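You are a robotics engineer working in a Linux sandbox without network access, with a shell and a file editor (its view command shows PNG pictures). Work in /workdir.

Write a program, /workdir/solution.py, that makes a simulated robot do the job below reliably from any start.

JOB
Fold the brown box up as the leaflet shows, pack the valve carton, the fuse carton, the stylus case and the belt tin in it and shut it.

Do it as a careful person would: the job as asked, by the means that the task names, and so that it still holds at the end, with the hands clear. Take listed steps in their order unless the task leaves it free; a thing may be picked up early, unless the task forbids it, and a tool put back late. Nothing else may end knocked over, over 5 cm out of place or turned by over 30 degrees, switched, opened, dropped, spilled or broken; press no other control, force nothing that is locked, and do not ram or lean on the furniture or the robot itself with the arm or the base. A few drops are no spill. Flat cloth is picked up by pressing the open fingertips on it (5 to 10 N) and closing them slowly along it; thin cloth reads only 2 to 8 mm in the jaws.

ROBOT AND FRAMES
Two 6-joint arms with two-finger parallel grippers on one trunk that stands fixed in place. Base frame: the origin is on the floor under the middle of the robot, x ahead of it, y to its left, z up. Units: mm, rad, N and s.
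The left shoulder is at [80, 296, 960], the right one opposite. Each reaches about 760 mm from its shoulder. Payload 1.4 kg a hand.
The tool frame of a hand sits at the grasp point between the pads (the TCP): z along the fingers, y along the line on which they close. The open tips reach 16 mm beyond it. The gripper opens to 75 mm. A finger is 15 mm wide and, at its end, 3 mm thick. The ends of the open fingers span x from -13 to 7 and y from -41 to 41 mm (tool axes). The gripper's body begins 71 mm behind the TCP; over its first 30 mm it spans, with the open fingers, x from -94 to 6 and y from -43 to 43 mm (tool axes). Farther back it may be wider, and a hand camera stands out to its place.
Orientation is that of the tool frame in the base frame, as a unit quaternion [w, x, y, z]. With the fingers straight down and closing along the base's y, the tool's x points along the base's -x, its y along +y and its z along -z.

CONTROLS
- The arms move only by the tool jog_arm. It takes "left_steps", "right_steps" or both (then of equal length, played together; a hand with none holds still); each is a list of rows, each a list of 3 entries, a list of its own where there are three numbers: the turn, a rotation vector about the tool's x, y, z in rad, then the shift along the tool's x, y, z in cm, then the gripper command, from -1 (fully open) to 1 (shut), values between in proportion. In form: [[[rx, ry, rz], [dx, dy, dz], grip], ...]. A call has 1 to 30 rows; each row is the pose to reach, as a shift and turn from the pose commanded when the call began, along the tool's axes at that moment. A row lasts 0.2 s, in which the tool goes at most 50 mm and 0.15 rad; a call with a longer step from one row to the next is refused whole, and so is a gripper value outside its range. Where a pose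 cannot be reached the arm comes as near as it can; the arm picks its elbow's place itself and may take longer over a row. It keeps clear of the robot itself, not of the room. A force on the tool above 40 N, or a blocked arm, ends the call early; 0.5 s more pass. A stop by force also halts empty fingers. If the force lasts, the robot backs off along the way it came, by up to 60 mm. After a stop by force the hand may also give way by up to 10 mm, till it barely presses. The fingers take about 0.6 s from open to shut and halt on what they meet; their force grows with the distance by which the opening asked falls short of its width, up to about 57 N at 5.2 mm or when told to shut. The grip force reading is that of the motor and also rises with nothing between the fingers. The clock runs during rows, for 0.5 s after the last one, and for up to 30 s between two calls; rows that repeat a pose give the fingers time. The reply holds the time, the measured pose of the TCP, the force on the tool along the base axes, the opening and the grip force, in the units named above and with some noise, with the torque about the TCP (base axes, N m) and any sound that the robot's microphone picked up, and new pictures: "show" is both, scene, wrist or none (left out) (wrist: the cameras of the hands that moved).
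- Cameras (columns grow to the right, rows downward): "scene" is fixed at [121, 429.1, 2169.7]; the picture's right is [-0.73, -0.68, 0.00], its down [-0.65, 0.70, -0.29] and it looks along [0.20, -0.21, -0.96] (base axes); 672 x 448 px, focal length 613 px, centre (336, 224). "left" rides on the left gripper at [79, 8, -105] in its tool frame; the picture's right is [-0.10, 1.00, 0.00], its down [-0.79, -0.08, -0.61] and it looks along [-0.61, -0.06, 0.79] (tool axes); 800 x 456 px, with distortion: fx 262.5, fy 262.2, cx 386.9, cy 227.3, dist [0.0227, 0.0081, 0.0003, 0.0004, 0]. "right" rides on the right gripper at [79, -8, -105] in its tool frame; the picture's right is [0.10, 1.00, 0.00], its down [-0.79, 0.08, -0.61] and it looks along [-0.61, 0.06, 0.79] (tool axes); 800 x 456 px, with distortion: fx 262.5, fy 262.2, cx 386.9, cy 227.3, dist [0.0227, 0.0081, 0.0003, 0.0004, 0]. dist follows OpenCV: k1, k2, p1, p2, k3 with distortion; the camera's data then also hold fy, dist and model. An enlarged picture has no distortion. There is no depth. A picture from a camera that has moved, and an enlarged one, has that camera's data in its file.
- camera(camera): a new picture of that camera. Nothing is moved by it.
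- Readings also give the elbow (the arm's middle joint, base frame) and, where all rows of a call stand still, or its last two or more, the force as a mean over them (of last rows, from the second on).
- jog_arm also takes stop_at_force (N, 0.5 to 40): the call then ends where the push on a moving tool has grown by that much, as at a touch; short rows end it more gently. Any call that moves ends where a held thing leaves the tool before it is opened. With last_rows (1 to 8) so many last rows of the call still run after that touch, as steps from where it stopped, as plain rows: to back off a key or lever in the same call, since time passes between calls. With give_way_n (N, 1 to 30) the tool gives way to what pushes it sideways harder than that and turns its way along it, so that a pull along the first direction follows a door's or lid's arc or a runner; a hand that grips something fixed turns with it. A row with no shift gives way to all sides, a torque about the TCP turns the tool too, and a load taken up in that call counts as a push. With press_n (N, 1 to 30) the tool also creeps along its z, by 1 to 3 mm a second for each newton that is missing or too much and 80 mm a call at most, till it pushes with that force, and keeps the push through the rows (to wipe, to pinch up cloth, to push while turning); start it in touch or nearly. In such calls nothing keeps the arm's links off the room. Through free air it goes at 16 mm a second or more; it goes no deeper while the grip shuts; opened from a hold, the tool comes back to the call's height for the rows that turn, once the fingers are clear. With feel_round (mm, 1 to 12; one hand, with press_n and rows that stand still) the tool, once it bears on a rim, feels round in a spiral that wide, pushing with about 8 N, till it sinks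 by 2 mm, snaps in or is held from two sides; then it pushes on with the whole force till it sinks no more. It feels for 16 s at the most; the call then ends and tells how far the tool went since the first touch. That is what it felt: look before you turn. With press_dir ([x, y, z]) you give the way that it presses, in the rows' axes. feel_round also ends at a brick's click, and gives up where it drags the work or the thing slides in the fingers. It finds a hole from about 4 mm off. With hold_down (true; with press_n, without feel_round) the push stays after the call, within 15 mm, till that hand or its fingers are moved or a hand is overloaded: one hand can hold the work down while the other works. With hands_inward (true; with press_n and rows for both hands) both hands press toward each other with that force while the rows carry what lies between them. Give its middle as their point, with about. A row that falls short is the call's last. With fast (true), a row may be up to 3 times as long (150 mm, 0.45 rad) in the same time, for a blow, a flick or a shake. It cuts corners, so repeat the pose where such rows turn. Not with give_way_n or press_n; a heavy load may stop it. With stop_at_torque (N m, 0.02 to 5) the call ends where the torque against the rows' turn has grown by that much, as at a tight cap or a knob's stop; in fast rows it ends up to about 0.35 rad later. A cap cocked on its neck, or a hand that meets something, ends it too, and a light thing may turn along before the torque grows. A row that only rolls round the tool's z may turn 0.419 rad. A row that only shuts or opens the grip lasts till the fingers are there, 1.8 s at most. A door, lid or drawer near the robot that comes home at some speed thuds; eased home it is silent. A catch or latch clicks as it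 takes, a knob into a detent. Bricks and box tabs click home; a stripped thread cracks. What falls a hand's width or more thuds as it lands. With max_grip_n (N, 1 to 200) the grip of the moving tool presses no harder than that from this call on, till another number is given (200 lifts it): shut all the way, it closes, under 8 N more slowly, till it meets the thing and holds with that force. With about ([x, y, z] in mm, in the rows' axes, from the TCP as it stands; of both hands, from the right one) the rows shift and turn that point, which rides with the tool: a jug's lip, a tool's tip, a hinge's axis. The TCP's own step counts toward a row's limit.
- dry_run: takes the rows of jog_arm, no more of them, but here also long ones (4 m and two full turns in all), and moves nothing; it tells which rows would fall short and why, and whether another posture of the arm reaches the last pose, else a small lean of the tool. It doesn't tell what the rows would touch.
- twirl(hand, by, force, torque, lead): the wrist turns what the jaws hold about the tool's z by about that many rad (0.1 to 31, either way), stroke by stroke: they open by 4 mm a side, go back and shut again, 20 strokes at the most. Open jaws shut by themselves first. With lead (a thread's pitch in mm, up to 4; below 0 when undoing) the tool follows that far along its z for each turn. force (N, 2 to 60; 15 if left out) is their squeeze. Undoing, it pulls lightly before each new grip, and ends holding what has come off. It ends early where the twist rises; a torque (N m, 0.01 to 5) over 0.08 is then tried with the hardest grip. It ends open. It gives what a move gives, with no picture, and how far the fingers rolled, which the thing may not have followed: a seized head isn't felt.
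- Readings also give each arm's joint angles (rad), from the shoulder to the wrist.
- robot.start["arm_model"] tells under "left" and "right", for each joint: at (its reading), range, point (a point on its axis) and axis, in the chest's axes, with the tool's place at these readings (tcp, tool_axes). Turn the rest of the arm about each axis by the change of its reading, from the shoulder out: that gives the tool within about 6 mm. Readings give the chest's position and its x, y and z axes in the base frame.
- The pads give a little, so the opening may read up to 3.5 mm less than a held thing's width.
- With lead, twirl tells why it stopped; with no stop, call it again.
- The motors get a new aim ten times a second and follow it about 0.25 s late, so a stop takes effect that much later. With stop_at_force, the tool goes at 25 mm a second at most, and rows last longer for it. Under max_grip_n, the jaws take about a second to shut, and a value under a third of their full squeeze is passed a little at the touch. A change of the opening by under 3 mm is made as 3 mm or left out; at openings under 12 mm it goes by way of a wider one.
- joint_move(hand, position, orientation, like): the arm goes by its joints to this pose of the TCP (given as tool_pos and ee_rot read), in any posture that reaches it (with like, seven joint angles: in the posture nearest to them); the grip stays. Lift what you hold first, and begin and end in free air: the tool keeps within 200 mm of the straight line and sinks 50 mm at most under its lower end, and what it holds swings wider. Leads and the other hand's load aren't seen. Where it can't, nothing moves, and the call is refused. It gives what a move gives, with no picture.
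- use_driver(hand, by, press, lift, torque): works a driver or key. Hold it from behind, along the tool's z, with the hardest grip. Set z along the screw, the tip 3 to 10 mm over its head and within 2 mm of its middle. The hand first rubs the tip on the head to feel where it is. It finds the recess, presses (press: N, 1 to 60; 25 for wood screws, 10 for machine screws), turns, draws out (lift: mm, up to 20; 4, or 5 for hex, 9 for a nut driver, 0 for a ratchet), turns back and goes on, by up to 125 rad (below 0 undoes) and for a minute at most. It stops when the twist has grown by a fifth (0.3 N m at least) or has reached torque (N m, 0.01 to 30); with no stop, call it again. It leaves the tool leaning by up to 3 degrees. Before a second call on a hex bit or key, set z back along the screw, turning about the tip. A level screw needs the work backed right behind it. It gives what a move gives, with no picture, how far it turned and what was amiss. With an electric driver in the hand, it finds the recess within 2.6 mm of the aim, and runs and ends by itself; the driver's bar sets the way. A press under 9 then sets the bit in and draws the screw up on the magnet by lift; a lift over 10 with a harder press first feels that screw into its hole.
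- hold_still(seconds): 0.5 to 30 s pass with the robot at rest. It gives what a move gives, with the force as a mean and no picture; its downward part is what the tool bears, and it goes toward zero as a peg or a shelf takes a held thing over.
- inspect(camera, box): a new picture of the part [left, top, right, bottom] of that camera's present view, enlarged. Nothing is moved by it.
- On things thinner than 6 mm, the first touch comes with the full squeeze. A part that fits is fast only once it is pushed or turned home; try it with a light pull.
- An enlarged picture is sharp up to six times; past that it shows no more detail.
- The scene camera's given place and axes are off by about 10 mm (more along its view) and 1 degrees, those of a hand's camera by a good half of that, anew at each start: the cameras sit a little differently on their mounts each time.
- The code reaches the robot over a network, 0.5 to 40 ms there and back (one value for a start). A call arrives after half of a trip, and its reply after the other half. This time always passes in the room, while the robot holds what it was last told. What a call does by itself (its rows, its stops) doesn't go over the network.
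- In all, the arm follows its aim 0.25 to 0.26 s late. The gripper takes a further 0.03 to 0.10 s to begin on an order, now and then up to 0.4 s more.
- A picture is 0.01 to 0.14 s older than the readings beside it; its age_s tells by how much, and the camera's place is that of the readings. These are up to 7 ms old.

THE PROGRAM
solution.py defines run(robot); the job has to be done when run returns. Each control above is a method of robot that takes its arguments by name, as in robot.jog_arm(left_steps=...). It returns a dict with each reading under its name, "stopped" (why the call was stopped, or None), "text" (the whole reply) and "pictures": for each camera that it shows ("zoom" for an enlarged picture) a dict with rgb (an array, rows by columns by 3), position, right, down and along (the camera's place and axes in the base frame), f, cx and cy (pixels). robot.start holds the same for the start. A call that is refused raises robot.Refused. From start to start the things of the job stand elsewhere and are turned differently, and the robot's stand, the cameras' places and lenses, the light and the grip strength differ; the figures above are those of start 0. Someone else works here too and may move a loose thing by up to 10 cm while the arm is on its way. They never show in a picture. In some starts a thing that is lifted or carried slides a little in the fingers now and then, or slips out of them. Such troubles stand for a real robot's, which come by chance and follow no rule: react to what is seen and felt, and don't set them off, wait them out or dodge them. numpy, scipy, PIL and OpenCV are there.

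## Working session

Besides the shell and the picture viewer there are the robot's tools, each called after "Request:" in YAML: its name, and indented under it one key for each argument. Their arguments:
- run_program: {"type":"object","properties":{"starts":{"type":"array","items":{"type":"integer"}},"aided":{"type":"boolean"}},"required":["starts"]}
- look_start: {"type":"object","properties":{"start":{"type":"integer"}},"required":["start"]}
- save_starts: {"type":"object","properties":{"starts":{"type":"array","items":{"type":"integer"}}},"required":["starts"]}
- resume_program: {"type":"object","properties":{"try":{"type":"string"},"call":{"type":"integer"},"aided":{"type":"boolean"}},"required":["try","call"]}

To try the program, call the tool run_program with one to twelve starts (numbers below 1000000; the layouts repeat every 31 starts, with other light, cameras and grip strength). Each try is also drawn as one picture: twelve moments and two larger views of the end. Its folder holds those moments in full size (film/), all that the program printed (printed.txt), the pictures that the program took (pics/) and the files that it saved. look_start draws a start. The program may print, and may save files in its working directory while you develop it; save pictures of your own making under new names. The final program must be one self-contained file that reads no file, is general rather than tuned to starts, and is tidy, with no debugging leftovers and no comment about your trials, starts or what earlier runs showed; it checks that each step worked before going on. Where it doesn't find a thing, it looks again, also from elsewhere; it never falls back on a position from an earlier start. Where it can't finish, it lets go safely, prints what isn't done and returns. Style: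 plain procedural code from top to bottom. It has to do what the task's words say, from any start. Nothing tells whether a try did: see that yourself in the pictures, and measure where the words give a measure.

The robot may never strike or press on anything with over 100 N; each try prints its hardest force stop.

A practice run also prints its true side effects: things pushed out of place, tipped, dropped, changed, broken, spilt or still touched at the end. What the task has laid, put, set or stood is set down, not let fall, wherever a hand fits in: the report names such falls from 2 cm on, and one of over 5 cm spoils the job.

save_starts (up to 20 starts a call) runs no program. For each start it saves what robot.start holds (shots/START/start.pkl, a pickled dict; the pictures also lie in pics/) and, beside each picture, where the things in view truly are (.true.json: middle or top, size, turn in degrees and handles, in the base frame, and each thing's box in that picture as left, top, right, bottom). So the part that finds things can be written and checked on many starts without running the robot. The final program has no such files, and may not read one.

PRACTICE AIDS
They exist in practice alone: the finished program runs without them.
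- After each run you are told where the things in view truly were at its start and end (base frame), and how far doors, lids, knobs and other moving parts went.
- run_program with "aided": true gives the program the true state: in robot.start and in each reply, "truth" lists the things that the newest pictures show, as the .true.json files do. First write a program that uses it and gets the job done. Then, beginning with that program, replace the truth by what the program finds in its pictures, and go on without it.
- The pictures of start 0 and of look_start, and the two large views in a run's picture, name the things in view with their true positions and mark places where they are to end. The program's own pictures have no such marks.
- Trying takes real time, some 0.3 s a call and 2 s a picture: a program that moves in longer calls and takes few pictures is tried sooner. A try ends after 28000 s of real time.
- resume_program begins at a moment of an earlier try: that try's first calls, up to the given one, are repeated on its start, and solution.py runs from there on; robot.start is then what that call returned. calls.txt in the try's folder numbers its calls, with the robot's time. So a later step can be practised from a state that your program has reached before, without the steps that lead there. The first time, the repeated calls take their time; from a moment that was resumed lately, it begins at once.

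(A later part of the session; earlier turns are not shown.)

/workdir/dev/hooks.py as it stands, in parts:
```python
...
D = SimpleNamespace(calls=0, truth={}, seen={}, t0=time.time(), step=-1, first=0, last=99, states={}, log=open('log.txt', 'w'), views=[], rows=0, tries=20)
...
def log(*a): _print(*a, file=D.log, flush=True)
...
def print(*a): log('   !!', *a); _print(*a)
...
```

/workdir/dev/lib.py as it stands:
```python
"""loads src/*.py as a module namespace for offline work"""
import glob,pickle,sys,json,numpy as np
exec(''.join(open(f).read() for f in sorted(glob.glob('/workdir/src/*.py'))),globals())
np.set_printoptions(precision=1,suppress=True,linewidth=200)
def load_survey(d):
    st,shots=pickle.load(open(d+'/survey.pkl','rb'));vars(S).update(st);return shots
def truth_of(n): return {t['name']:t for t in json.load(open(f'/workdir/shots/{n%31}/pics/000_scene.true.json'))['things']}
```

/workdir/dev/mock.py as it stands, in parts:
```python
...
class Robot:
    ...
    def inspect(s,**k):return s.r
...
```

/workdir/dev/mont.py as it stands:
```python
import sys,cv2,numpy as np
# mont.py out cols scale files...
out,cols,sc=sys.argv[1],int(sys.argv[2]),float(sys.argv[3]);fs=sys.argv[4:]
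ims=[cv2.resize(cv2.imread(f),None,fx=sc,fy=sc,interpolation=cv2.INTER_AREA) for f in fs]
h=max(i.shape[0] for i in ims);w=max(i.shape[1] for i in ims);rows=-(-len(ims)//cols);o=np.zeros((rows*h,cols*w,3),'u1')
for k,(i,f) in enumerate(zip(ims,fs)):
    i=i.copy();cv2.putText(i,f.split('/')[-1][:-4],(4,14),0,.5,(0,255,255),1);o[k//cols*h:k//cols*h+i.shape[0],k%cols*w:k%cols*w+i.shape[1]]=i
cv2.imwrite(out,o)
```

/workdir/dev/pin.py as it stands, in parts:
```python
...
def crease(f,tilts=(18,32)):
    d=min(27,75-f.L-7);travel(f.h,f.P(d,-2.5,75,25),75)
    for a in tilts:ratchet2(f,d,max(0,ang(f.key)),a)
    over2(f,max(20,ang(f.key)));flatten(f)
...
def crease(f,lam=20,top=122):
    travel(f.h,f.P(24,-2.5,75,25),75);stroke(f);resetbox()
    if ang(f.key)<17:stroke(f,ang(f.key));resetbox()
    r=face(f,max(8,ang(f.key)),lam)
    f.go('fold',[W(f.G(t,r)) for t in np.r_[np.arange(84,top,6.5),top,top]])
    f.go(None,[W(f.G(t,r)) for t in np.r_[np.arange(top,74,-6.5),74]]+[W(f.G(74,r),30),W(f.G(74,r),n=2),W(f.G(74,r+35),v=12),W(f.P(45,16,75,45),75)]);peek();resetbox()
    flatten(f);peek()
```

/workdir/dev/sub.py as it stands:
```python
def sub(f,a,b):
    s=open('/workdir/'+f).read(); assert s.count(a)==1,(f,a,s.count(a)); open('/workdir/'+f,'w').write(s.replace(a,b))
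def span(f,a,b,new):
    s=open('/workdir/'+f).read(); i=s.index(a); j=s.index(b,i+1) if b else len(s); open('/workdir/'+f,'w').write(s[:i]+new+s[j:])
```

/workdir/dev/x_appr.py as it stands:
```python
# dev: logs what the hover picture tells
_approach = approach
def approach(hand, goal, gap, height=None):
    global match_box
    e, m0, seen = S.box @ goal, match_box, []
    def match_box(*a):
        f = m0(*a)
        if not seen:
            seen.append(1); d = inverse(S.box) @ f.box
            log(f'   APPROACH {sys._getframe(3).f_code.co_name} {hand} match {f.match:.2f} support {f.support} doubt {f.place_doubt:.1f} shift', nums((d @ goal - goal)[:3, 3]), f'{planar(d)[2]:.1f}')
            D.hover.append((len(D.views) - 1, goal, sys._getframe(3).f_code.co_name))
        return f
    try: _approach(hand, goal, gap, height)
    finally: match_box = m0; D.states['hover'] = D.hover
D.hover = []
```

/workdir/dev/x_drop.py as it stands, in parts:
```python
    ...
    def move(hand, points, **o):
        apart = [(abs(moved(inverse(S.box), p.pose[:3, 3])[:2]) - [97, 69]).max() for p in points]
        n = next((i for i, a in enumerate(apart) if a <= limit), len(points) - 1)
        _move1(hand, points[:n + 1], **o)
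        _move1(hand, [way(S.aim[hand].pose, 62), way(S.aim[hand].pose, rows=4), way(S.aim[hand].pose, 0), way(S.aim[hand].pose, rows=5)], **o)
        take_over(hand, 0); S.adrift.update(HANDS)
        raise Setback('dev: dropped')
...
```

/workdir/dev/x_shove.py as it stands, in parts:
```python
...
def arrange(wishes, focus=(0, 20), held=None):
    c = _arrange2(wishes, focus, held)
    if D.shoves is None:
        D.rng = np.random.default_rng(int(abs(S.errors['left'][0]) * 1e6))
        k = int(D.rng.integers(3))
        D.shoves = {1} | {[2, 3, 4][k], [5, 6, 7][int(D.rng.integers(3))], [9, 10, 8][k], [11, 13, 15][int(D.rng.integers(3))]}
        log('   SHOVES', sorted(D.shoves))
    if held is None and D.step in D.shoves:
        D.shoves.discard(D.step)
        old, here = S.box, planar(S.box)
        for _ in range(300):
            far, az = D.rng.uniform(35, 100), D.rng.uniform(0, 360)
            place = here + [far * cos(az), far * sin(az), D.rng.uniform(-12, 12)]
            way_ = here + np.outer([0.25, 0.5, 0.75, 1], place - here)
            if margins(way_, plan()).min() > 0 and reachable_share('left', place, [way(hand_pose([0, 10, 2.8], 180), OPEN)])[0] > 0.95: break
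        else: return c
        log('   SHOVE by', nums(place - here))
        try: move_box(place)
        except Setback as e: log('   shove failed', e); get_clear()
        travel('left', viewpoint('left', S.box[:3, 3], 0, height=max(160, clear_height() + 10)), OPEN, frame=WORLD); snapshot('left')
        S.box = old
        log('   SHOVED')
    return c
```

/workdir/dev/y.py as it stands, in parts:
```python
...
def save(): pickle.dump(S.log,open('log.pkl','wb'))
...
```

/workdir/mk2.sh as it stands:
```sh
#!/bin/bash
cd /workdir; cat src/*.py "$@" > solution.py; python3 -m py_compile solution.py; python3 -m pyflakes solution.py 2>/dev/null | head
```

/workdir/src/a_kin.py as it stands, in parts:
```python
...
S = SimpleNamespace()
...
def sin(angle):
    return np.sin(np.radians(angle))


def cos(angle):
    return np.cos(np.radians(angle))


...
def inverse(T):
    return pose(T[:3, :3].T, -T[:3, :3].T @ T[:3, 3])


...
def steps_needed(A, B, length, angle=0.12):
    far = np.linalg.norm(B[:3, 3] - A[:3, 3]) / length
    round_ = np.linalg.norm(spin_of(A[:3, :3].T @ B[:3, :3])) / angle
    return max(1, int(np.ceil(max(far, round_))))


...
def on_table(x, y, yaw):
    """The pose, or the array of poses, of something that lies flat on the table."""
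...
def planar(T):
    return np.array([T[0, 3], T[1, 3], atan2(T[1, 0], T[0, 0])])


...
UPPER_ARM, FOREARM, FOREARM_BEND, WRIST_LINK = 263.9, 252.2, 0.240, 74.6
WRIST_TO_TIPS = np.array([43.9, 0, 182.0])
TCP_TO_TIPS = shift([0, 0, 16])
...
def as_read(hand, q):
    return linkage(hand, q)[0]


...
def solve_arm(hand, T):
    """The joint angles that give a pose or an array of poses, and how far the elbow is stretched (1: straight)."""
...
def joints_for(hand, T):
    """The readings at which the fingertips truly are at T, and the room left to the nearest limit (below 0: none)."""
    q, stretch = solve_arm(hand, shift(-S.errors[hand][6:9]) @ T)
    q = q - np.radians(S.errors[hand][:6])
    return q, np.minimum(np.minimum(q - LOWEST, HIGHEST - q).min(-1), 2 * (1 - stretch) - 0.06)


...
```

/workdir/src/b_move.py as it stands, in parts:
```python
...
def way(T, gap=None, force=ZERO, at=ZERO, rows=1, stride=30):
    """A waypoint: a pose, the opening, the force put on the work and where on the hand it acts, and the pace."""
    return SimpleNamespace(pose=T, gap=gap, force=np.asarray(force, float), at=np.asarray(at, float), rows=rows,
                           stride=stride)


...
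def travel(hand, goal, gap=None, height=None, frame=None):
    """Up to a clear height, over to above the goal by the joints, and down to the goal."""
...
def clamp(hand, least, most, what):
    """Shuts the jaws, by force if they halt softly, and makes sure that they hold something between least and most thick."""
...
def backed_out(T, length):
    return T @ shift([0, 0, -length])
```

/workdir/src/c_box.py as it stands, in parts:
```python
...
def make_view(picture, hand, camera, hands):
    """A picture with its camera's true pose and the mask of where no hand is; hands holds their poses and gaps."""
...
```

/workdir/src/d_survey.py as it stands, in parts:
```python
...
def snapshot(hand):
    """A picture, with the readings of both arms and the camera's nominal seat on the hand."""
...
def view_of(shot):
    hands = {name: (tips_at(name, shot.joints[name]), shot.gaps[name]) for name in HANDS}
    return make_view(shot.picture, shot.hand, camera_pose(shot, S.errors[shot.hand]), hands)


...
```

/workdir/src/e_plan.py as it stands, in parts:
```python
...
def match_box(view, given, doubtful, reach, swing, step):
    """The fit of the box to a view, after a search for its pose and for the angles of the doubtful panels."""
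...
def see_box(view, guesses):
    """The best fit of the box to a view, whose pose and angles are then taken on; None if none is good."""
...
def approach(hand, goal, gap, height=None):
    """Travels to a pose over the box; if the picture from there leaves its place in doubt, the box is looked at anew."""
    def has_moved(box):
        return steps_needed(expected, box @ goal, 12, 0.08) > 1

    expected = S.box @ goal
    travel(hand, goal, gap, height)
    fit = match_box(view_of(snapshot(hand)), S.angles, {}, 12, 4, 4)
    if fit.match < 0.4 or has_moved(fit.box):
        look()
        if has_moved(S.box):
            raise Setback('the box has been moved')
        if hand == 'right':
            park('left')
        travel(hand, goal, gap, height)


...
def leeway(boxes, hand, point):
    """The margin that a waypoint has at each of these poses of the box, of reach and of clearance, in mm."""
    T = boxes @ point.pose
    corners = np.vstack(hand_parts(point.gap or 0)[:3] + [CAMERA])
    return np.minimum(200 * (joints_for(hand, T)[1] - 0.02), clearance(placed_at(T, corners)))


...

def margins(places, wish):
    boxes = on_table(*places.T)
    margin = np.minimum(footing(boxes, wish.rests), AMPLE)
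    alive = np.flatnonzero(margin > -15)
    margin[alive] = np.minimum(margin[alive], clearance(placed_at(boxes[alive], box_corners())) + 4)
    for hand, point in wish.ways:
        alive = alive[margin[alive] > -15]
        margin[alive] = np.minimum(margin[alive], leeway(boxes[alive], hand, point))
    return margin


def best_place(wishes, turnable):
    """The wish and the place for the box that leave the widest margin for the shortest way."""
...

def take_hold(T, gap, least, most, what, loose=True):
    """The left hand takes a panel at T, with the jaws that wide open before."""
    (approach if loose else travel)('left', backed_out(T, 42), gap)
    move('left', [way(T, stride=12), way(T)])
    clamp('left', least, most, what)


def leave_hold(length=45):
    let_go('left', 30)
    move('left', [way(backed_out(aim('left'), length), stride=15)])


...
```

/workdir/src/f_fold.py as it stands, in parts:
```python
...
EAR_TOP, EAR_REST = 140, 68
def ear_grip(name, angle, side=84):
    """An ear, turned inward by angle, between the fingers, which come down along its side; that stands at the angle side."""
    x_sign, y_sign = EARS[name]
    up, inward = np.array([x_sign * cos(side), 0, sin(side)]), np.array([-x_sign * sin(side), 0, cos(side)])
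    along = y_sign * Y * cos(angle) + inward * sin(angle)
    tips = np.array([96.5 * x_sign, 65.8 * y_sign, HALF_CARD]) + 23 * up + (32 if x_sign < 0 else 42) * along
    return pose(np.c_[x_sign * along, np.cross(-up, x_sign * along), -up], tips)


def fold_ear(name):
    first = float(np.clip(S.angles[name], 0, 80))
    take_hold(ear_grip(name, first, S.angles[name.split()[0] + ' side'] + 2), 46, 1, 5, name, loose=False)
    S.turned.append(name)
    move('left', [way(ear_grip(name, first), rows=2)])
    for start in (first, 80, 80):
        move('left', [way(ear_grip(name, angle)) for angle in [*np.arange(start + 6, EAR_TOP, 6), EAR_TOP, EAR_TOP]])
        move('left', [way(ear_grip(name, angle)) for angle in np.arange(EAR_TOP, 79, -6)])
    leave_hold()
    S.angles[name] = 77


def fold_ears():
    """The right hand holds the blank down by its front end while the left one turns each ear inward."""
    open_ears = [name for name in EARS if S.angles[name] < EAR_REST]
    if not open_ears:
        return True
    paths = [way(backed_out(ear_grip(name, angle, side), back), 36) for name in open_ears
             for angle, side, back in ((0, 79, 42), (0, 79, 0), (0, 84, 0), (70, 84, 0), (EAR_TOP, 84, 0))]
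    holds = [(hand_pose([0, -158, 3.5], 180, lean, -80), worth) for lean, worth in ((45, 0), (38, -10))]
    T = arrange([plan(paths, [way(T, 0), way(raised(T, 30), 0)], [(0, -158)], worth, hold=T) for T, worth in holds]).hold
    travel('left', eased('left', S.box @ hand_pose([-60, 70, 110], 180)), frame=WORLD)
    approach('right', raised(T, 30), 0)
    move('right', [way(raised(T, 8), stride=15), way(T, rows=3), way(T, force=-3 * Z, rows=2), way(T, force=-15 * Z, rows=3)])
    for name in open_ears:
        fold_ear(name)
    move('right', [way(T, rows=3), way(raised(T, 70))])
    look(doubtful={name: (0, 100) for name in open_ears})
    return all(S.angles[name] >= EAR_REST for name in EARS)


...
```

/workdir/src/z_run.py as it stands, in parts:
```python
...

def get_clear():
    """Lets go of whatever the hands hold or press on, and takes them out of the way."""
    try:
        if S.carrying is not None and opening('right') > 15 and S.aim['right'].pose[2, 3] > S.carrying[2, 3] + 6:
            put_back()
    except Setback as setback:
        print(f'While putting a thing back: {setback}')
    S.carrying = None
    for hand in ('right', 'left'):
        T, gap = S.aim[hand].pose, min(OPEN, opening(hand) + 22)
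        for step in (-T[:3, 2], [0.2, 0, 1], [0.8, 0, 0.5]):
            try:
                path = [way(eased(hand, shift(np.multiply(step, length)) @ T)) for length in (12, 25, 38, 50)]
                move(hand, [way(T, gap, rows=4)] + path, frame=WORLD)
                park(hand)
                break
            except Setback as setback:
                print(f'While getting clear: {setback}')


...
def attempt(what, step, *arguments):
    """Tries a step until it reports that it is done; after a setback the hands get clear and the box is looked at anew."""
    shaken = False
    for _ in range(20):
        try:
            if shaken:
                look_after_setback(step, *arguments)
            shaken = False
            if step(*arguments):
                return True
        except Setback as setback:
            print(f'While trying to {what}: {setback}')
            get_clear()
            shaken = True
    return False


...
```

```bash
cd /workdir && cat > /tmp/t.py <<'E'
import glob,pickle,zlib,sys
exec(''.join(open(f).read() for f in sorted(glob.glob('/workdir/src/*.py'))))
np.set_printoptions(precision=0,suppress=True,linewidth=200)
def load(run,key):
    st=pickle.load(open(glob.glob(f'/workdir/runs/{run}*')[0]+'/states.pkl','rb'))[0]
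    s,c,seen,r=pickle.loads(zlib.decompress(st[key])); vars(S).update(s); S.reading=r; return st
E
cp /tmp/t.py dev/ld.py; cat > /tmp/t2.py <<'E'
exec(open('/workdir/dev/ld.py').read())
for run,place in (('116_start112849',(394,244,-3)),('116_start805272',(395,233,-2)),('116_start613865',(396,281,-4)),('116_start523694',(395,279,-3)),('116_start68407',(394,318,-3)),('116_start836876',(393,354,-3))):
    load(run,3); B=on_table(*place); print(run,place,'err',np.round(S.errors['left'],1).tolist())
    for a in (0,80,140):
        T=B@ear_grip('right front ear',a); q,room=joints_for('left',T); print('  ',a,np.degrees(q),f'room {room:.2f} stretch {solve_arm("left",T)[1]:.2f}')
E
python3 /tmp/t2.py; grep -h "^#14[2-6]" runs/116_start112849/log.txt | cut -c1-120;  grep -h "^#13[1-7]" runs/116_start805272/log.txt | cut -c1-120
```

```text
116_start112849 (394, 244, -3) err [0.5, -0.3, 0.4, 3.3, -1.4, 1.9, 18.4, 3.0, -3.2, -2.0, 5.0, -0.4, 0.3, -0.4, -0.5]
   0 [ 16.  52.  76.  55.  90. 102.] room 0.28 stretch 0.57
   80 [16. 52. 75. 55. 90. 22.] room 0.57 stretch 0.58
   140 [ 17.  52.  75.  55.  90. -38.] room 0.57 stretch 0.58
116_start805272 (395, 233, -2) err [-0.1, 0.4, 0.0, 1.5, 0.3, 3.7, 6.1, 1.8, 1.1, 8.1, -4.7, 0.5, 0.3, 0.2, 0.3]
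   0 [ 17.  55.  69.  59.  88. 101.] room 0.29 stretch 0.60
   80 [17. 56. 68. 60. 88. 21.] room 0.49 stretch 0.62
   140 [ 18.  56.  68.  60.  88. -38.] room 0.49 stretch 0.61
116_start613865 (396, 281, -4) err [-0.1, -0.3, 0.1, 1.7, -0.7, -1.8, 8.7, -1.7, -1.4, 3.4, 0.7, -8.8, -0.2, 0.6, 0.1]
   0 [12. 52. 76. 56. 90. 99.] room 0.33 stretch 0.52
   80 [12. 52. 75. 57. 90. 19.] room 0.55 stretch 0.53
   140 [ 12.  52.  75.  57.  90. -40.] room 0.55 stretch 0.53
116_start523694 (395, 279, -3) err [-0.2, -0.1, 0.7, 1.2, 0.1, 0.9, 6.7, -2.7, 0.9, -1.6, 2.8, -2.4, 0.3, 0.2, 0.6]
   0 [11. 52. 75. 57. 89. 97.] room 0.36 stretch 0.52
   80 [12. 53. 74. 57. 89. 17.] room 0.54 stretch 0.53
   140 [ 12.  53.  74.  57.  89. -42.] room 0.54 stretch 0.53
116_start68407 (394, 318, -3) err [-0.2, 0.2, -0.1, 0.8, -0.4, -0.1, 2.7, -4.5, 0.4, 2.7, -4.8, -0.9, 0.1, 0.2, 0.1]
   0 [ 6. 51. 77. 57. 90. 93.] room 0.43 stretch 0.47
   80 [ 6. 52. 76. 57. 90. 13.] room 0.54 stretch 0.49
   140 [  7.  52.  76.  57.  90. -46.] room 0.54 stretch 0.48
116_start836876 (393, 354, -3) err [-0.0, -0.2, 0.5, 3.5, 0.3, -1.0, 16.0, -1.5, -2.6, -1.7, -8.7, -13.2, -0.1, -0.3, -0.2]
   0 [ 2. 48. 83. 51. 90. 90.] room 0.49 stretch 0.45
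   80 [ 2. 48. 82. 52. 90. 10.] room 0.63 stretch 0.46
   140 [  2.  48.  82.  52.  90. -50.] room 0.63 stretch 0.46
#142 fold_ear<fold_ears L d[12 -4 -2] F[4 -2 0] g2.1/51 RF77 IW2 FW-4
#143 fold_ear<fold_ears L d[8 -11 -3] F[2 -2 -1] g2.1/51 RF133 IW0 FW1
#144 fold_ear<fold_ears L d[12 -3 -1] F[4 -4 -1] g2.1/51 RF77 IW2 FW-4 RS80
#145 set_jaws<let_go L d[13 -4 -1] F[2 -1 0] g30.3/0 RF75 IW0 FW-1 RS78
#146 get_clear R d[-3 -0 1] F[0 1 -1] g22.2/0
#131 fold_ear<fold_ears L d[6 -12 -3] F[-4 -2 1] g2.4/55 brown[407 234 743 -7 1] RF128 FW-3
#132 fold_ear<fold_ears L d[11 -4 -3] F[1 -1 -1] g2.1/54 RF76
#133 fold_ear<fold_ears L d[7 -12 -4] F[1 -3 -2] g2.2/55 RF131 FW-1
#134 fold_ear<fold_ears L d[11 -4 -3] F[-7 -0 0] g2.1/55 RF76 IW2 FW-4 RS82
#135 fold_ear<fold_ears L d[7 -11 -5] F[-3 -1 -1] g2.1/55 RF132 IW0 FW0
#136 fold_ear<fold_ears L d[11 -4 -2] F[-2 -3 1] g2.1/55 RF76 IW2 FW-4
#137 set_jaws<let_go L d[4 -1 -1] F[1 -1 -0] g30.1/0 RF74 FW-2 RS78
```

```bash
cd /workdir && cat > solution.py <<'E'
import numpy as np
from PIL import Image
def run(robot):
    s = robot.start
    print({k: v for k, v in s.items() if k not in ('pictures', 'truth', 'arm_model', 'text')})
    for cam in ('scene', 'left', 'right'):
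        r = robot.camera(camera=cam); Image.fromarray(r['pictures'][cam]['rgb']).save(f'my_{cam}.png')
    r = robot.inspect(camera='scene', box=[200, 60, 500, 260]); Image.fromarray(r['pictures']['zoom']['rgb']).save('my_zoom.png')
    for rows in ([[[0,0,0],[0,0,0],1]], [[[0,0,0],[0,0,-3],1]], [[[0,0,0.1],[0,0,0],1]], [[[0,0,-0.1],[0,0,0],1]]):
        print(robot.dry_run(left_steps=rows)['text'][:400])
E
```

```text
(no output)
```

Request:
resume_program:
  try: "116_start112849"
  call: 144
  aided: true

```text
start 112849: the program ran to its end; ended at 450 s after 8 calls; force stops 0; side effects: spares box inner is still touched; spares box right front ear is still touched; picture: runs/117_start112849/film.png
truly, at the start (base frame, mm): brown box middle [482.0, 141.0, 741.0], turned -2.0 degrees; valve carton middle [364.0, -198.0, 762.0], turned -78.0 degrees; brown box inside top [482.0, 143.0, 743.0], turned -2.0 degrees; fuse carton middle [436.0, -216.0, 762.0], turned -93.0 degrees; stylus case middle [502.0, -175.0, 760.0], turned -72.0 degrees; belt tin middle [580.0, -197.0, 759.0], turned -84.0 degrees; brown box left side middle [362.0, 145.0, 741.0], turned to 0.0 degrees (shut 90.0, open 0.0); brown box left front ear middle [359.0, 50.0, 741.0], turned to -0.0 degrees (shut 90.0, open 0.0); brown box left back ear middle [365.0, 238.0, 741.0], turned to 0.0 degrees (shut 90.0, open 0.0); brown box front wall middle [479.0, 48.0, 741.0], turned to -0.0 degrees (shut 90.0, open 0.0); brown box wall top middle [478.0, 21.0, 741.0], turned to -0.0 degrees (shut 90.0, open 0.0); order board middle [479.0, -197.0, 745.0], turned -84.0 degrees; brown box back wall middle [485.0, 235.0, 741.0], turned to -0.0 degrees (shut 90.0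, open 0.0); brown box inner wall middle [478.0, -6.0, 741.0], turned to -0.0 degrees (shut 90.0, open 0.0); brown box left lid wing middle [378.0, 329.0, 741.0], turned to 0.0 degrees (shut 90.0, open 0.0); brown box lid middle [488.0, 323.0, 741.0], turned to -0.0 degrees (shut 90.0, open 0.0)
truly, at the end (base frame, mm): brown box middle [401.0, 251.0, 743.0], turned -6.0 degrees; valve carton middle [364.0, -198.0, 762.0], turned -78.0 degrees; brown box inside top [402.0, 252.0, 744.0], turned -6.0 degrees; fuse carton middle [436.0, -216.0, 762.0], turned -93.0 degrees; stylus case middle [502.0, -175.0, 760.0], turned -72.0 degrees; belt tin middle [580.0, -197.0, 759.0], turned -84.0 degrees; brown box right front ear middle [466.0, 171.0, 773.0], turned to 76.5 degrees (shut 90.0, open 0.0); brown box inner wall middle [386.0, 104.0, 741.0], turned to 2.1 degrees (shut 90.0, open 0.0); brown box wall top middle [389.0, 131.0, 742.0], turned to 1.0 degrees (shut 90.0, open 0.0); brown box front wall middle [392.0, 158.0, 743.0], turned to -4.3 degrees (shut 90.0, open 0.0); brown box right side middle [502.0, 241.0, 767.0], turned to 79.7 degrees (shut 90.0, open 0.0); brown box left front ear middle [321.0, 188.0, 774.0], turned to 79.2 degrees (shut 90.0, open 0.0); brown box right back ear middle [512.0, 333.0, 764.0], turned to -1.0 degrees (shut 90.0, open 0.0); brown box back wall middle [411.0, 343.0, 741.0], turned to 1.2 degrees (shut 90.0, open 0.0); brown box left side middle [300.0, 262.0, 766.0], turned to 77.1 degrees (shut 90.0, open 0.0); brown box left back ear middle [309.0, 354.0, 764.0], turned to -1.1 degrees (shut 90.0, open 0.0)
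truly, parts that move: brown box left side turns from 90 (shut) to 0 (open) degrees: 0 at the start, 0 to 136.7 on the way, 77.1 at the end; brown box left front ear turns from 90 (shut) to 0 (open) degrees: -0 at the start, -2.4 to 141.1 on the way, 79.2 at the end; brown box left back ear turns from 90 (shut) to 0 (open) degrees: 0 at the start, -2.4 to 0 on the way, -1.1 at the end; brown box front wall turns from 90 (shut) to 0 (open) degrees: -0 at the start, -5.8 to 1 on the way, -4.3 at the end; brown box wall top turns from 90 (shut) to 0 (open) degrees: -0 at the start, -0.1 to 1.4 on the way, 1 at the end; brown box back wall turns from 90 (shut) to 0 (open) degrees: -0 at the start, -0.6 to 1.4 on the way, 1.2 at the end; brown box inner wall turns from 90 (shut) to 0 (open) degrees: -0 at the start, -0 to 2.7 on the way, 2.1 at the end; brown box left lid wing turns from 90 (shut) to 0 (open) degrees: 0 at the start, 0 to 0.1 on the way, 0 at the end
{'stopped': None, 'time': 448.5, 'left_tool_pos': [458.9, 165.6, 782.5], 'left_ee_rot': [0.001, -0.044, 0.999, 0.001], 'left_contact_force': [3.8, -3.6, -0.1], 'left_torque': [0.34, -0.12, -0.24], 'left_finger_gap': 2.1, 'left_gripper_force': 50.4, 'left_joint angles': [0.288, 0.915, 0.0, 1.297, 0.93, 1.574, 0.375], 'left_elbow': [280.1, 235.1, 1121.0], 'right_tool_pos': [390.3, 72.0, 757.9], 'right_ee_rot': [-0.062, -0.024, 0.91, 0.41], 'right_contact_force': [-1.0, -0.7, 13.5], 'right_torque': [0.11, -0.11, 0.0], 'right_finger_gap': 0.0, 'right_gripper_force': 39.3, 'right_joint angles': [0.569, 1.038, 0.0, 1.478, 0.211, 0.799, 0.688], 'right_elbow': [268.1, -167.0, 1094.0], "left joints allow a turn about the tool's z of": [2.443, -1.571], 'chest position': [-0.1, -0.1, 959.8], 'chest axes': [[1.0, 0.0, 0.0002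], [0.0, 1.0, 0.0001], [-0.0002, -0.0001, 1.0]]}
every row is in reach
every row is in reach
every row is in reach
every row is in reach
```

```bash
cd /workdir && ls runs/117_start112849/ && python3 dev/mont.py /tmp/m.png 2 0.7 runs/117_start112849/my_zoom.png runs/117_start112849/my_left.png runs/117_start112849/my_right.png $(ls runs/117_start112849/film/*.png | tail -1); grep -rh "can't take" runs/116_start112849/printed.txt
```

```text
calls.txt
film
film.png
my_left.png
my_right.png
my_scene.png
my_zoom.png
pics
printed.txt
solution.py
While trying to fold the ears in: a move ended early: row 1 (row 1: the arm can't take that pose from this posture; short by 0.0 mm and 0.052 rad)
```

View /tmp/m.png

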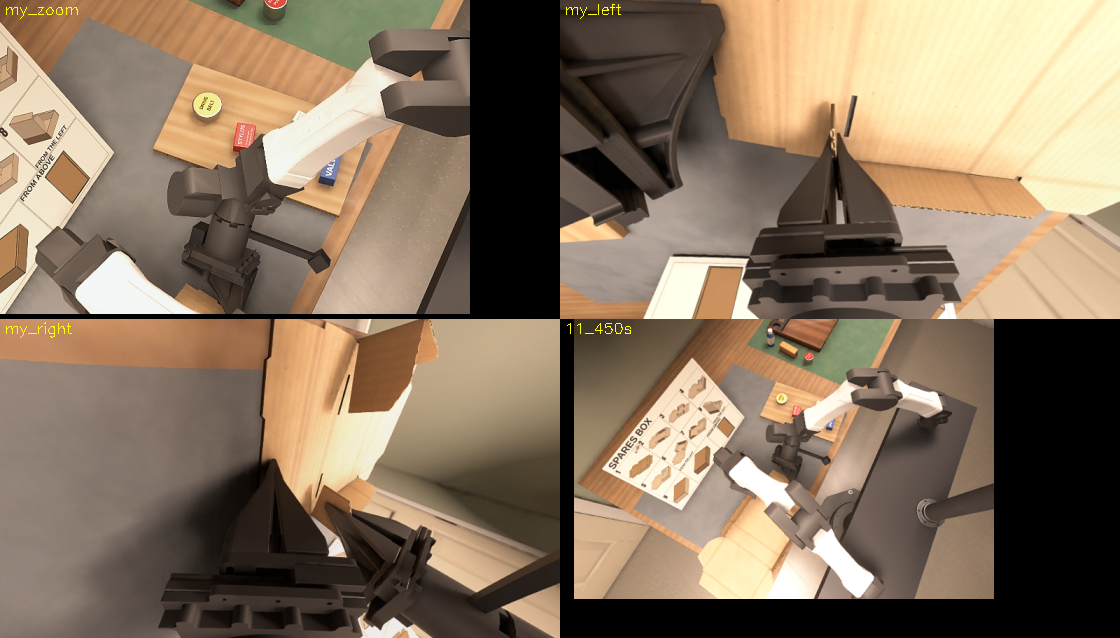

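```bash
cd /workdir && cat > /tmp/t2.py <<'E'
exec(open('/workdir/dev/ld.py').read())
np.set_printoptions(precision=3)
st=load('116_start112849',3); ks=[k for k in st if isinstance(k,str) and k[0]=='c' and 100<int(k[1:])<135]; print(ks); load('116_start112849',ks[-1]); print(planar(S.box))
T=S.box@ear_grip('right front ear',80); q,room=joints_for('left',T); C=as_read('left',q)@inverse(TCP_TO_TIPS); print(q, C[:3,3], C[:3,2])
print('read q', [0.288, 0.915, 1.297, 0.93, 1.574, 0.375], (as_read('left',np.array([0.288, 0.915, 1.297, 0.93, 1.574, 0.375]))@inverse(TCP_TO_TIPS))[:3,3])
print(WRIST_TO_TIPS, WRIST_LINK)
E
python3 /tmp/t2.py; grep -n -A8 "^def as_read" src/a_kin.py; sed -n '/^def hand_parts/,$p' src/a_kin.py; grep -rl "can't take that pose" runs/*/printed.txt | wc -l; grep -rh "can't take that pose" runs/*/printed.txt | sed 's/.*While trying to//' | cut -c1-170 | sort | uniq -c | sort -rn | head
```

```text
['c109', 'c118']
[394.24  243.951  -2.918]
[0.285 0.912 1.309 0.965 1.57  0.382] [447.666 169.342 782.962] [-0.042  0.011 -0.999]
read q [0.288, 0.915, 1.297, 0.93, 1.574, 0.375] [458.653 165.689 782.199]
[ 43.9   0.  182. ] 74.6
157:def as_read(hand, q):
158-    return linkage(hand, q)[0]
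159-
160-
161-def tips_at(hand, q, errors=None):
162-    """Where the fingertips truly are at these readings; errors holds the joints' offsets and a shift of the whole."""
163-    errors = S.errors[hand] if errors is None else errors
164-    return shift(errors[6:9]) @ as_read(hand, q + np.radians(errors[:6]))
165-
def hand_parts(gap):
    return [finger_corners(gap, 1), finger_corners(gap, -1), PALM, WRIST, CAMERA]


3
      1 While getting clear: a move ended early: row 1 (row 1: the arm can't take that pose from this posture; short by 0.0 mm and 0.07 rad)
      1  press the lid and the tabs home: a move ended early: row 1 (row 1: the arm can't take that pose from this posture; short by 0.0 mm and 0.07 rad)
      1  fold the ears in: a move ended early: row 1 (row 1: the arm can't take that pose from this posture; short by 0.0 mm and 0.052 rad)
```

```bash
cd /workdir && grep -h -B7 "STOP" runs/116_start865930/log.txt runs/116_start523694/log.txt | grep -v "fit match\|snapshot" | cut -c1-150; grep -h -B12 "did not get hold" runs/116_start296751/log.txt | grep -v "fit match\|snapshot" | cut -c1-150; echo; grep -B9 '!! ' runs/116_start836876/log.txt | grep -v "snapshot" | cut -c1-150
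```

```text
   APPROACH raise_flap left match 0.80 support 90 doubt 0.9 shift [3 -2 1] 0.4
#76 land<raise_flap L d[-2 -1 -0] F[-2 -0 20] g74.3/0
#77 pry<raise_flap L d[-3 0 -2] F[5 1 18] g68.9/12 brown[358 261 741 -31 0]
#78 pry<raise_flap L d[2 1 -0] F[2 -1 19] g64.1/5 brown[356 263 741 -31 0]
#79 pry<raise_flap L d[5 -0 1] F[-4 -1 6] g74.7/0 RS9
#80 land<raise_flap L d[2 -1 -0] F[-1 0 20] g74.5/0
#81 pry<raise_flap L d[-1 0 -1] F[3 -1 19] g64.1/14
#82 pry<raise_flap L d[-2 3 25] F[1 0 -1] g50.9/0 brown[350 267 741 -32 0] RS23 STOP stopped in row 14 (left hand): the force on the tool passed its l
--
   LOOK [449 89 -15] err [-1 -7 -1]
   PLAN [449 89 -15] margin 26 worth 0 270
#58 travel<approach L d[-0 3 -1] F[0 0 4] g59.7/0
   APPROACH fold_flap left match 0.88 support 106 doubt 1.2 shift [1 1 -0] 0.5
#60 fold_flap L d[-11 1 -19] F[0 -0 2] g19.4/3 brown[456 92 741 -14 0] LS29 STOP stopped in row 12 (left hand): the force on the tool passed its limit
   LOOK [368 203 -8] err [2 1 1]
   PLAN [368 203 -8] margin 26 worth -8 90
#393 travel<approach L d[-29 2 65] F[7 1 1] g60.1/0
#394 travel<approach L d[1 -0 1] F[2 1 1] g60.1/0
   APPROACH fold_flap left match 0.74 support 99 doubt 0.4 shift [-4 -4 0] -0.2
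#396 fold_flap<flatten_wing L d[-1 -1 2] F[-4 -2 1] g5.9/9 brown[358 201 742 -9 0] RW61
#397 set_jaws<clamp L d[-1 -1 2] F[-2 -1 1] g5.9/10
#398 set_jaws<clamp L d[-1 -1 2] F[-2 -1 0] g5.9/9
   !! While trying to fold the right wing: the left hand did not get hold of the right lid wing

#223 take_hold<move_box L d[-3 1 -0] F[0 -0 1] g32.0/0
#224 set_jaws<clamp L d[-1 1 0] F[1 0 -1] g2.0/57 brown[424 269 742 -2 0]
#225 slide_to<move_box L d[5 -1 2] F[-1 1 2] g2.0/57 brown[423 164 742 -3 0]
#226 set_jaws<let_go L d[3 -1 1] F[-0 1 1] g30.0/0
#227 leave_hold<move_box L d[1 0 1] F[2 -1 -4] g30.0/0
#228 travel<look_from L d[1 0 -1] F[-3 1 -1] g74.5/0
   fit match 0.79 support 126 doubt 0.4 {}
   LOOK [422 164 -2] err [-1 -2 1]
   !! While trying to roll the front wall over the ears: there is no room for the next step
--
#440 travel<approach L d[-1 1 -4] F[-0 0 1] g32.2/0
   fit match 0.85 support 74 doubt 0.4 {}
   APPROACH take_hold left match 0.85 support 74 doubt 0.4 shift [2 -12 0] 0.7
#442 travel<look_from L d[-1 1 -1] F[-1 1 0] g75.0/0
   fit match 0.67 support 114 doubt 0.3 {}
   fit match 0.65 support 110 doubt 0.3 {}
   LOOK [395 166 4] err [1 -1 0] FL86/53
   !! While trying to raise the back wall: the box has been moved
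--
#557 travel<approach R d[-3 -1 -2] F[-6 -4 2] g0.0/42
   fit match 0.74 support 56 doubt 9.8 {}
   APPROACH press_wall_top right match 0.74 support 56 doubt 9.8 shift [-4 -3 -4] 0.3
#559 press_wall_top<press_home R d[-5 -2 -8] F[-2 -3 14] g0.0/41 WT91 IW89
#560 press_wall_top<press_home R d[-6 -1 -1] F[2 1 -2] g0.0/42
#561 press_home R d[-2 -4 -4] F[1 1 2] g0.0/41 LID95
#562 press_home R d[-0 -2 1] F[7 8 -0] g0.0/41
#563 travel<park R d[-3 1 1] F[1 -0 0] g75.0/0
   !! 0:37 1:36 2:49 3:65 4:33 5:101 6:5 7:39 8:52 9:22 10:38 11:25 12:12 13:12 14:13 15:16 16:7 real 1189s cpu 145s
```

```bash
cd /workdir && sed -n 1,14p dev/t_spots.py | cut -c1-260; cat > dev/t_hover.py <<'E'
import multiprocessing as mp
exec(open('/workdir/dev/ld.py').read())
def mk(pics,call,cam,hands):
    jpg,hand,focal,centre,dist=pics[call]
    rgb=cv2.imdecode(jpg,1)[...,::-1]
    return make_view({'rgb':rgb,'f':focal[0],'fy':focal[1],'cx':centre[0]+.5,'cy':centre[1]+.5,'dist':dist},hand,cam,hands)
def one(d):
    states,views,spots,pics=pickle.load(open(d+'/states.pkl','rb'));out=[];rng=np.random.default_rng(1)
    for i,goal,who in states['hover']:
        call,cam,box,angles,doubtful,hands,truth=views[i]; view=mk(pics,call,cam,hands)
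        for k in range(3):
            far,az=(0,0) if k==0 else (rng.uniform(20,100),rng.uniform(0,360))
            S.box=on_table(*(planar(box)+[far*cos(az),far*sin(az),rng.uniform(-10,10)*(k>0)*(k<2)]))
            f=match_box(view,angles,{},12,4,4); sh=(inverse(S.box)@f.box@goal-goal)[:3,3]
            out.append((who,k>0,far,f.match,f.support,f.place_doubt,np.linalg.norm(sh),np.hypot(*sh[:2]),steps_needed(S.box@goal,f.box@goal,12,0.08)>1))
    return out
if __name__=='__main__':
    R=sum(mp.Pool(2).map(one,sorted(glob.glob('/workdir/runs/116*'))),[])
    pickle.dump(R,open('/tmp/hover.pkl','wb'))
    for lim in (0.4,0.5,0.55,0.6):
        print(lim,'false alarms',sum(r[3]<lim or r[8] for r in R if not r[1]),'/',sum(not r[1] for r in R),'missed',sum(not(r[3]<lim or r[8]) for r in R if r[1]),'/',sum(r[1] for r in R))
    for r in R:
        if r[1] and not(r[3]<0.55 or r[8]): print(r[0],np.round(r[2:8],1).tolist())
E
export OMP_NUM_THREADS=1 OPENBLAS_NUM_THREADS=1; time python3 dev/t_hover.py
```

```text
"""t_spots.py RUN... : replays the saved spot_thing calls; prints those that differ from the truth. SHOW=call draws one."""
exec(open('/workdir/dev/lib.py').read())
import os,zlib
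def views_of(run):
    run=sorted(glob.glob(f'/workdir/runs/{run}*'),key=len)[0]
    states,views,spots,pics=pickle.load(open(run+'/states.pkl','rb'))
    def mk(call,cam,hands):
        jpg,hand,focal,centre,dist=pics[call]
        p=dict(rgb=cv2.imdecode(jpg,1)[...,::-1],f=focal[0],fy=focal[1],cx=centre[0]+.5,cy=centre[1]+.5,dist=dist)
        return make_view(p,hand,cam,hands)
    return states,views,spots,mk
if __name__=='__main__':
  for run in sys.argv[1:]:
    states,views,spots,mk=views_of(run);out=[];seen=set()
0.4 false alarms 4 / 237 missed 7 / 474
0.5 false alarms 6 / 237 missed 0 / 474
0.55 false alarms 11 / 237 missed 0 / 474
0.6 false alarms 17 / 237 missed 0 / 474
real	0m55.429s
user	1m45.446s
sys	0m2.575s
```

```bash
cd /workdir && cat > /tmp/e1.py <<'E'
exec(open('/workdir/dev/sub.py').read())
sub('src/e_plan.py', "fit.match < 0.4 or", "fit.match < 0.5 or")
span('src/e_plan.py', 'def take_hold(', 'def leave_hold', '''def take_hold(T, gap, least, most, what):
    """The left hand takes a panel at T, with the jaws that wide open before."""
    approach('left', backed_out(T, 42), gap)
    move('left', [way(T, stride=12), way(T)])
    clamp('left', least, most, what)


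''')
span('src/f_fold.py', 'def fold_ear(name)', 'def fold_ears', '''def at_ear(name, back):
    """The open jaws at an ear as it stands now, that far backed out."""
    return way(backed_out(ear_grip(name, np.clip(S.angles[name], 0, 80), S.angles[name.split()[0] + ' side'] + 2), back), 46, stride=12)


def fold_ear(name):
    """Places the hand by a picture from right above the ear, because it has to turn closely about the ear's crease."""
    travel('left', at_ear(name, 42).pose, 46)
    see_box(view_of(snapshot('left')), [({}, {})])
    move('left', [at_ear(name, back) for back in (42, 0, 0)])
    clamp('left', 1, 5, name)
    S.turned.append(name)
    for start in (np.clip(S.angles[name], 0, 80), 80, 80):
        move('left', [way(ear_grip(name, angle)) for angle in [*np.arange(start, EAR_TOP, 6), EAR_TOP, EAR_TOP]])
        move('left', [way(ear_grip(name, angle)) for angle in np.arange(EAR_TOP, 79, -6)])
    leave_hold()
    S.angles[name] = 77


''')
span('src/f_fold.py', "    paths = [way(backed_out(ear_grip(name, angle, side)", "    holds = ", '''    paths = [point for name in open_ears
             for point in (at_ear(name, 42), at_ear(name, 0), *(way(ear_grip(name, angle), 30) for angle in (0, 70, EAR_TOP)))]
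''')
sub('src/f_fold.py', "(32 if x_sign < 0 else 42)", "(32 if x_sign < 0 else 44)")
sub('src/e_plan.py', '''        margin[alive] = np.minimum(margin[alive], leeway(boxes[alive], hand, point))
    return margin
''', '''        margin[alive] = np.minimum(margin[alive], leeway(boxes[alive], hand, point))
    for x, y, _ in S.unlucky[1:]:
        margin = np.where(np.hypot(places[:, 0] - x, places[:, 1] - y) < 25, np.minimum(margin, 6), margin)
    return margin
''')
sub('src/e_plan.py', "def margins(places, wish):\n", 'def margins(places, wish):\n    """The least margin of a wish at each place; it is rated small where the step has had setbacks again and again."""\n')
sub('src/z_run.py', "    shaken = False\n    for _ in range(20):", "    shaken, S.unlucky = False, []\n    for _ in range(20):")
sub('src/z_run.py', "            get_clear()\n            shaken = True\n", "            get_clear()\n            S.unlucky.append(planar(S.box))\n            shaken = True\n")
E
python3 /tmp/e1.py; grep -n "S.box\b" src/d_survey.py | head -5; sed -n '/^def find_blank/,/^def calibration_shots\|^def survey/p' src/d_survey.py | head -20; sed -n '/^def survey/,$p' src/d_survey.py
```

```text
67:    start = [S.errors[hand] for hand in HANDS] + [planar(S.box)] * 2
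79:    S.box = on_table(*best.x[33:])
88:        guess = search_pose(view, S.box, FLAT, reach, swing, step)
99:    S.box = on_table(*planar(fit.box))
120:        S.box = on_table(450, y, 0)
def find_blank():
    """The first sight of the blank, from high up and from several places if need be."""
    for y, roll in ((170, 0), (260, 45), (60, -45), (330, 0), (0, 0)):
        S.box = on_table(450, y, 0)
        travel('left', viewpoint('left', S.box[:3, 3], roll, height=270), OPEN, 220, WORLD)
        shot = sight_blank('left', [(200, 65, 10)], 0.6)
        if shot:
            return shot
    raise Setback('the flat box was not found')


def take_calibration_shots(hand, shots, fingertips, postures):
    for roll, lean, sideways, height in postures:
        own = [shot for shot in shots if shot.hand == hand]
        T = viewpoint(hand, moved(S.box, [0, 10 + 40 * SIDE[hand], 0]), roll, lean, sideways, height)
        if T is not None:
            travel(hand, T, OPEN, 130, WORLD)
            shot = sight_blank(hand, [(80, 10, 8) if len(own) < 2 else (24, 4, 4), (140, 40, 10)], 0.6 if len(shots) < 4 else 0.45)
            if shot:
                shots.append(shot)
def survey():
    for hand in HANDS:
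        anchor(hand, rest_pose(hand))
    shots, fingertips = [find_blank()], {}
    calibrate(shots, fingertips)
    S.farthest = moved(S.box, EDGES.point)[:, 0].max()
    take_calibration_shots('left', shots, fingertips, [(-80, -10, 0, 230), (80, -10, 0, 230), (95, 0, -25, 130),
                                                       (20, -35, 0, 130), (-95, 0, 25, 130), (0, 22, 0, 130),
                                                       (-30, -15, -35, 120), (30, -15, 35, 120)])
    park('left')
    take_calibration_shots('right', shots, fingertips, [(0, 0, 0, 250), (-75, -20, 0, 220), (75, -20, 0, 220),
                                                        (90, -45, 0, 120), (0, -10, 0, 130), (-30, -25, 30, 130),
                                                        (40, -25, -30, 130)])
    park('right')
    map_table(table_picture(shots))
    return True
```

```bash
cd /workdir && sed -n 52,101p src/d_survey.py; sed -n '/^def take_calibration_shots/,/^def table_picture/p' src/d_survey.py | tail -9; cat runs/10[4-9]*/log.txt runs/11[56]*/log.txt 2>/dev/null | grep " CAL " | awk '{print $2":"$4}' | sort -t: -k2 -n | tr '\n' ' '
```

```text
    """The errors of arms and cameras, and the blank's pose (anew from shot moved_at on), that suit the shots."""
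    def misfit(values):
        arms = dict(zip(HANDS, values[:30].reshape(2, 15)))
        errors = [values[:30] / np.tile(USUAL_ERRORS, 2), (values[30:33] - values[33:]) / 100]
        for hand, q in S.first_joints.items():
            errors.append((tips_at(hand, q, arms[hand]) - as_read(hand, q))[:3, 3] / 5)
        for index, shot in enumerate(shots):
            blank = on_table(*(values[30:33] if index < moved_at else values[33:]))
            error = inverse(camera_pose(shot, arms[shot.hand]) @ shot.seen) @ blank
            error = shot.weights @ np.r_[error[:3, 3], np.degrees(spin_of(error[:3, :3]))]
            errors.append(error / (1 + error @ error / 100) ** 0.4)
        for hand, (shot, view, pixels) in fingertips.items():
            errors.append((project(view, fingertip_corners(shot, arms[hand][9:])) - pixels).ravel())
        return np.concatenate(errors)

    start = [S.errors[hand] for hand in HANDS] + [planar(S.box)] * 2
    return least_squares(misfit, np.concatenate(start), loss='soft_l1', f_scale=3, max_nfev=12, ftol=1e-3)


def calibrate(shots, fingertips):
    best = solve_calibration(shots, fingertips, 0)
    if best.cost > 4 * len(shots) + 30:
        other = min((solve_calibration(shots, fingertips, k) for k in range(1, len(shots))), key=lambda fit: fit.cost, default=best)
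        best = other if other.cost < best.cost - 20 else best
    for hand, values in zip(HANDS, best.x[:30].reshape(2, 15)):
        S.errors[hand] = values
        S.aim[hand] = way(tips_at(hand, S.joints[hand]), S.aim[hand].gap)
    S.box = on_table(*best.x[33:])
    return best.cost


def sight_blank(hand, searches, least):
    """A shot in which the flat blank matches by least or more, with its pose in the camera and how sure that is."""
    shot, fits = snapshot(hand), []
    view = view_of(shot)
    for reach, swing, step in searches:
        guess = search_pose(view, S.box, FLAT, reach, swing, step)
        fits.append(fit_box(view, guess, FLAT, {}, [30, 30, 30, 5, 5, 8], (24, 24, 16, 12, 8, 5, 4, 3, 3)[0 if step > 5 else 3:]))
        if fits[-1].match > 0.6 and fits[-1].support > 80:
            break
    fit = max(fits, key=lambda fit: fit.match * fit.support)
    if fit.match < least or fit.support < 80:
        return None
    _, points, axes = linkage(hand, shot.joints[hand])
    play_of_joints = np.c_[np.cross(axes, fit.box[:3, 3] - points) @ fit.box[:3, :3], np.degrees(axes @ fit.box[:3, :3])]
    spread = 0.0025 ** 2 * play_of_joints.T @ play_of_joints + np.linalg.inv(fit.known) + np.diag([0.2] * 3 + [0.003] * 3)
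    shot.seen, shot.weights = inverse(view.pose) @ fit.box, np.linalg.cholesky(np.linalg.inv(spread)).T
    S.box = on_table(*planar(fit.box))
    return shot

                calibrate(shots, fingertips)
    own = [shot for shot in shots if shot.hand == hand]
    if len(own) < 4:
        raise Setback(f'the {hand} camera saw the flat box too seldom')
    fingertips[hand] = (own[0], view_of(own[0]), find_fingertips(own, view_of(own[0])))
    calibrate(shots, fingertips)


def table_picture(shots):
16:34 16:39 16:40 16:40 16:42 16:42 16:43 16:45 16:47 16:47 16:48 16:49 16:49 16:50 16:50 16:50 16:51 16:51 16:51 16:51 16:52 16:53 16:53 16:54 16:55 16:56 16:56 16:57 16:57 16:59 16:59 16:59 16:60 16:62 16:63 16:65 16:65 16:66 16:70 16:72 16:74 16:74 16:95 16:101 16:102 16:103 16:103 15:107 
```

```bash
cd /workdir && python3 - <<'E'
exec(open('/workdir/dev/sub.py').read())
span('dev/x_shove.py', "        k = int(D.rng.integers(3))", "        log('   SHOVES'", "        D.shoves = {int(D.rng.choice(a)) for a in ([1, 2, 3], [4, 5, 7, 8, 9, 10], [12, 15, 15])}\n")
E
./mk2.sh dev/hooks.py dev/x_appr.py dev/x_shove.py
```

```text
(no output)
```

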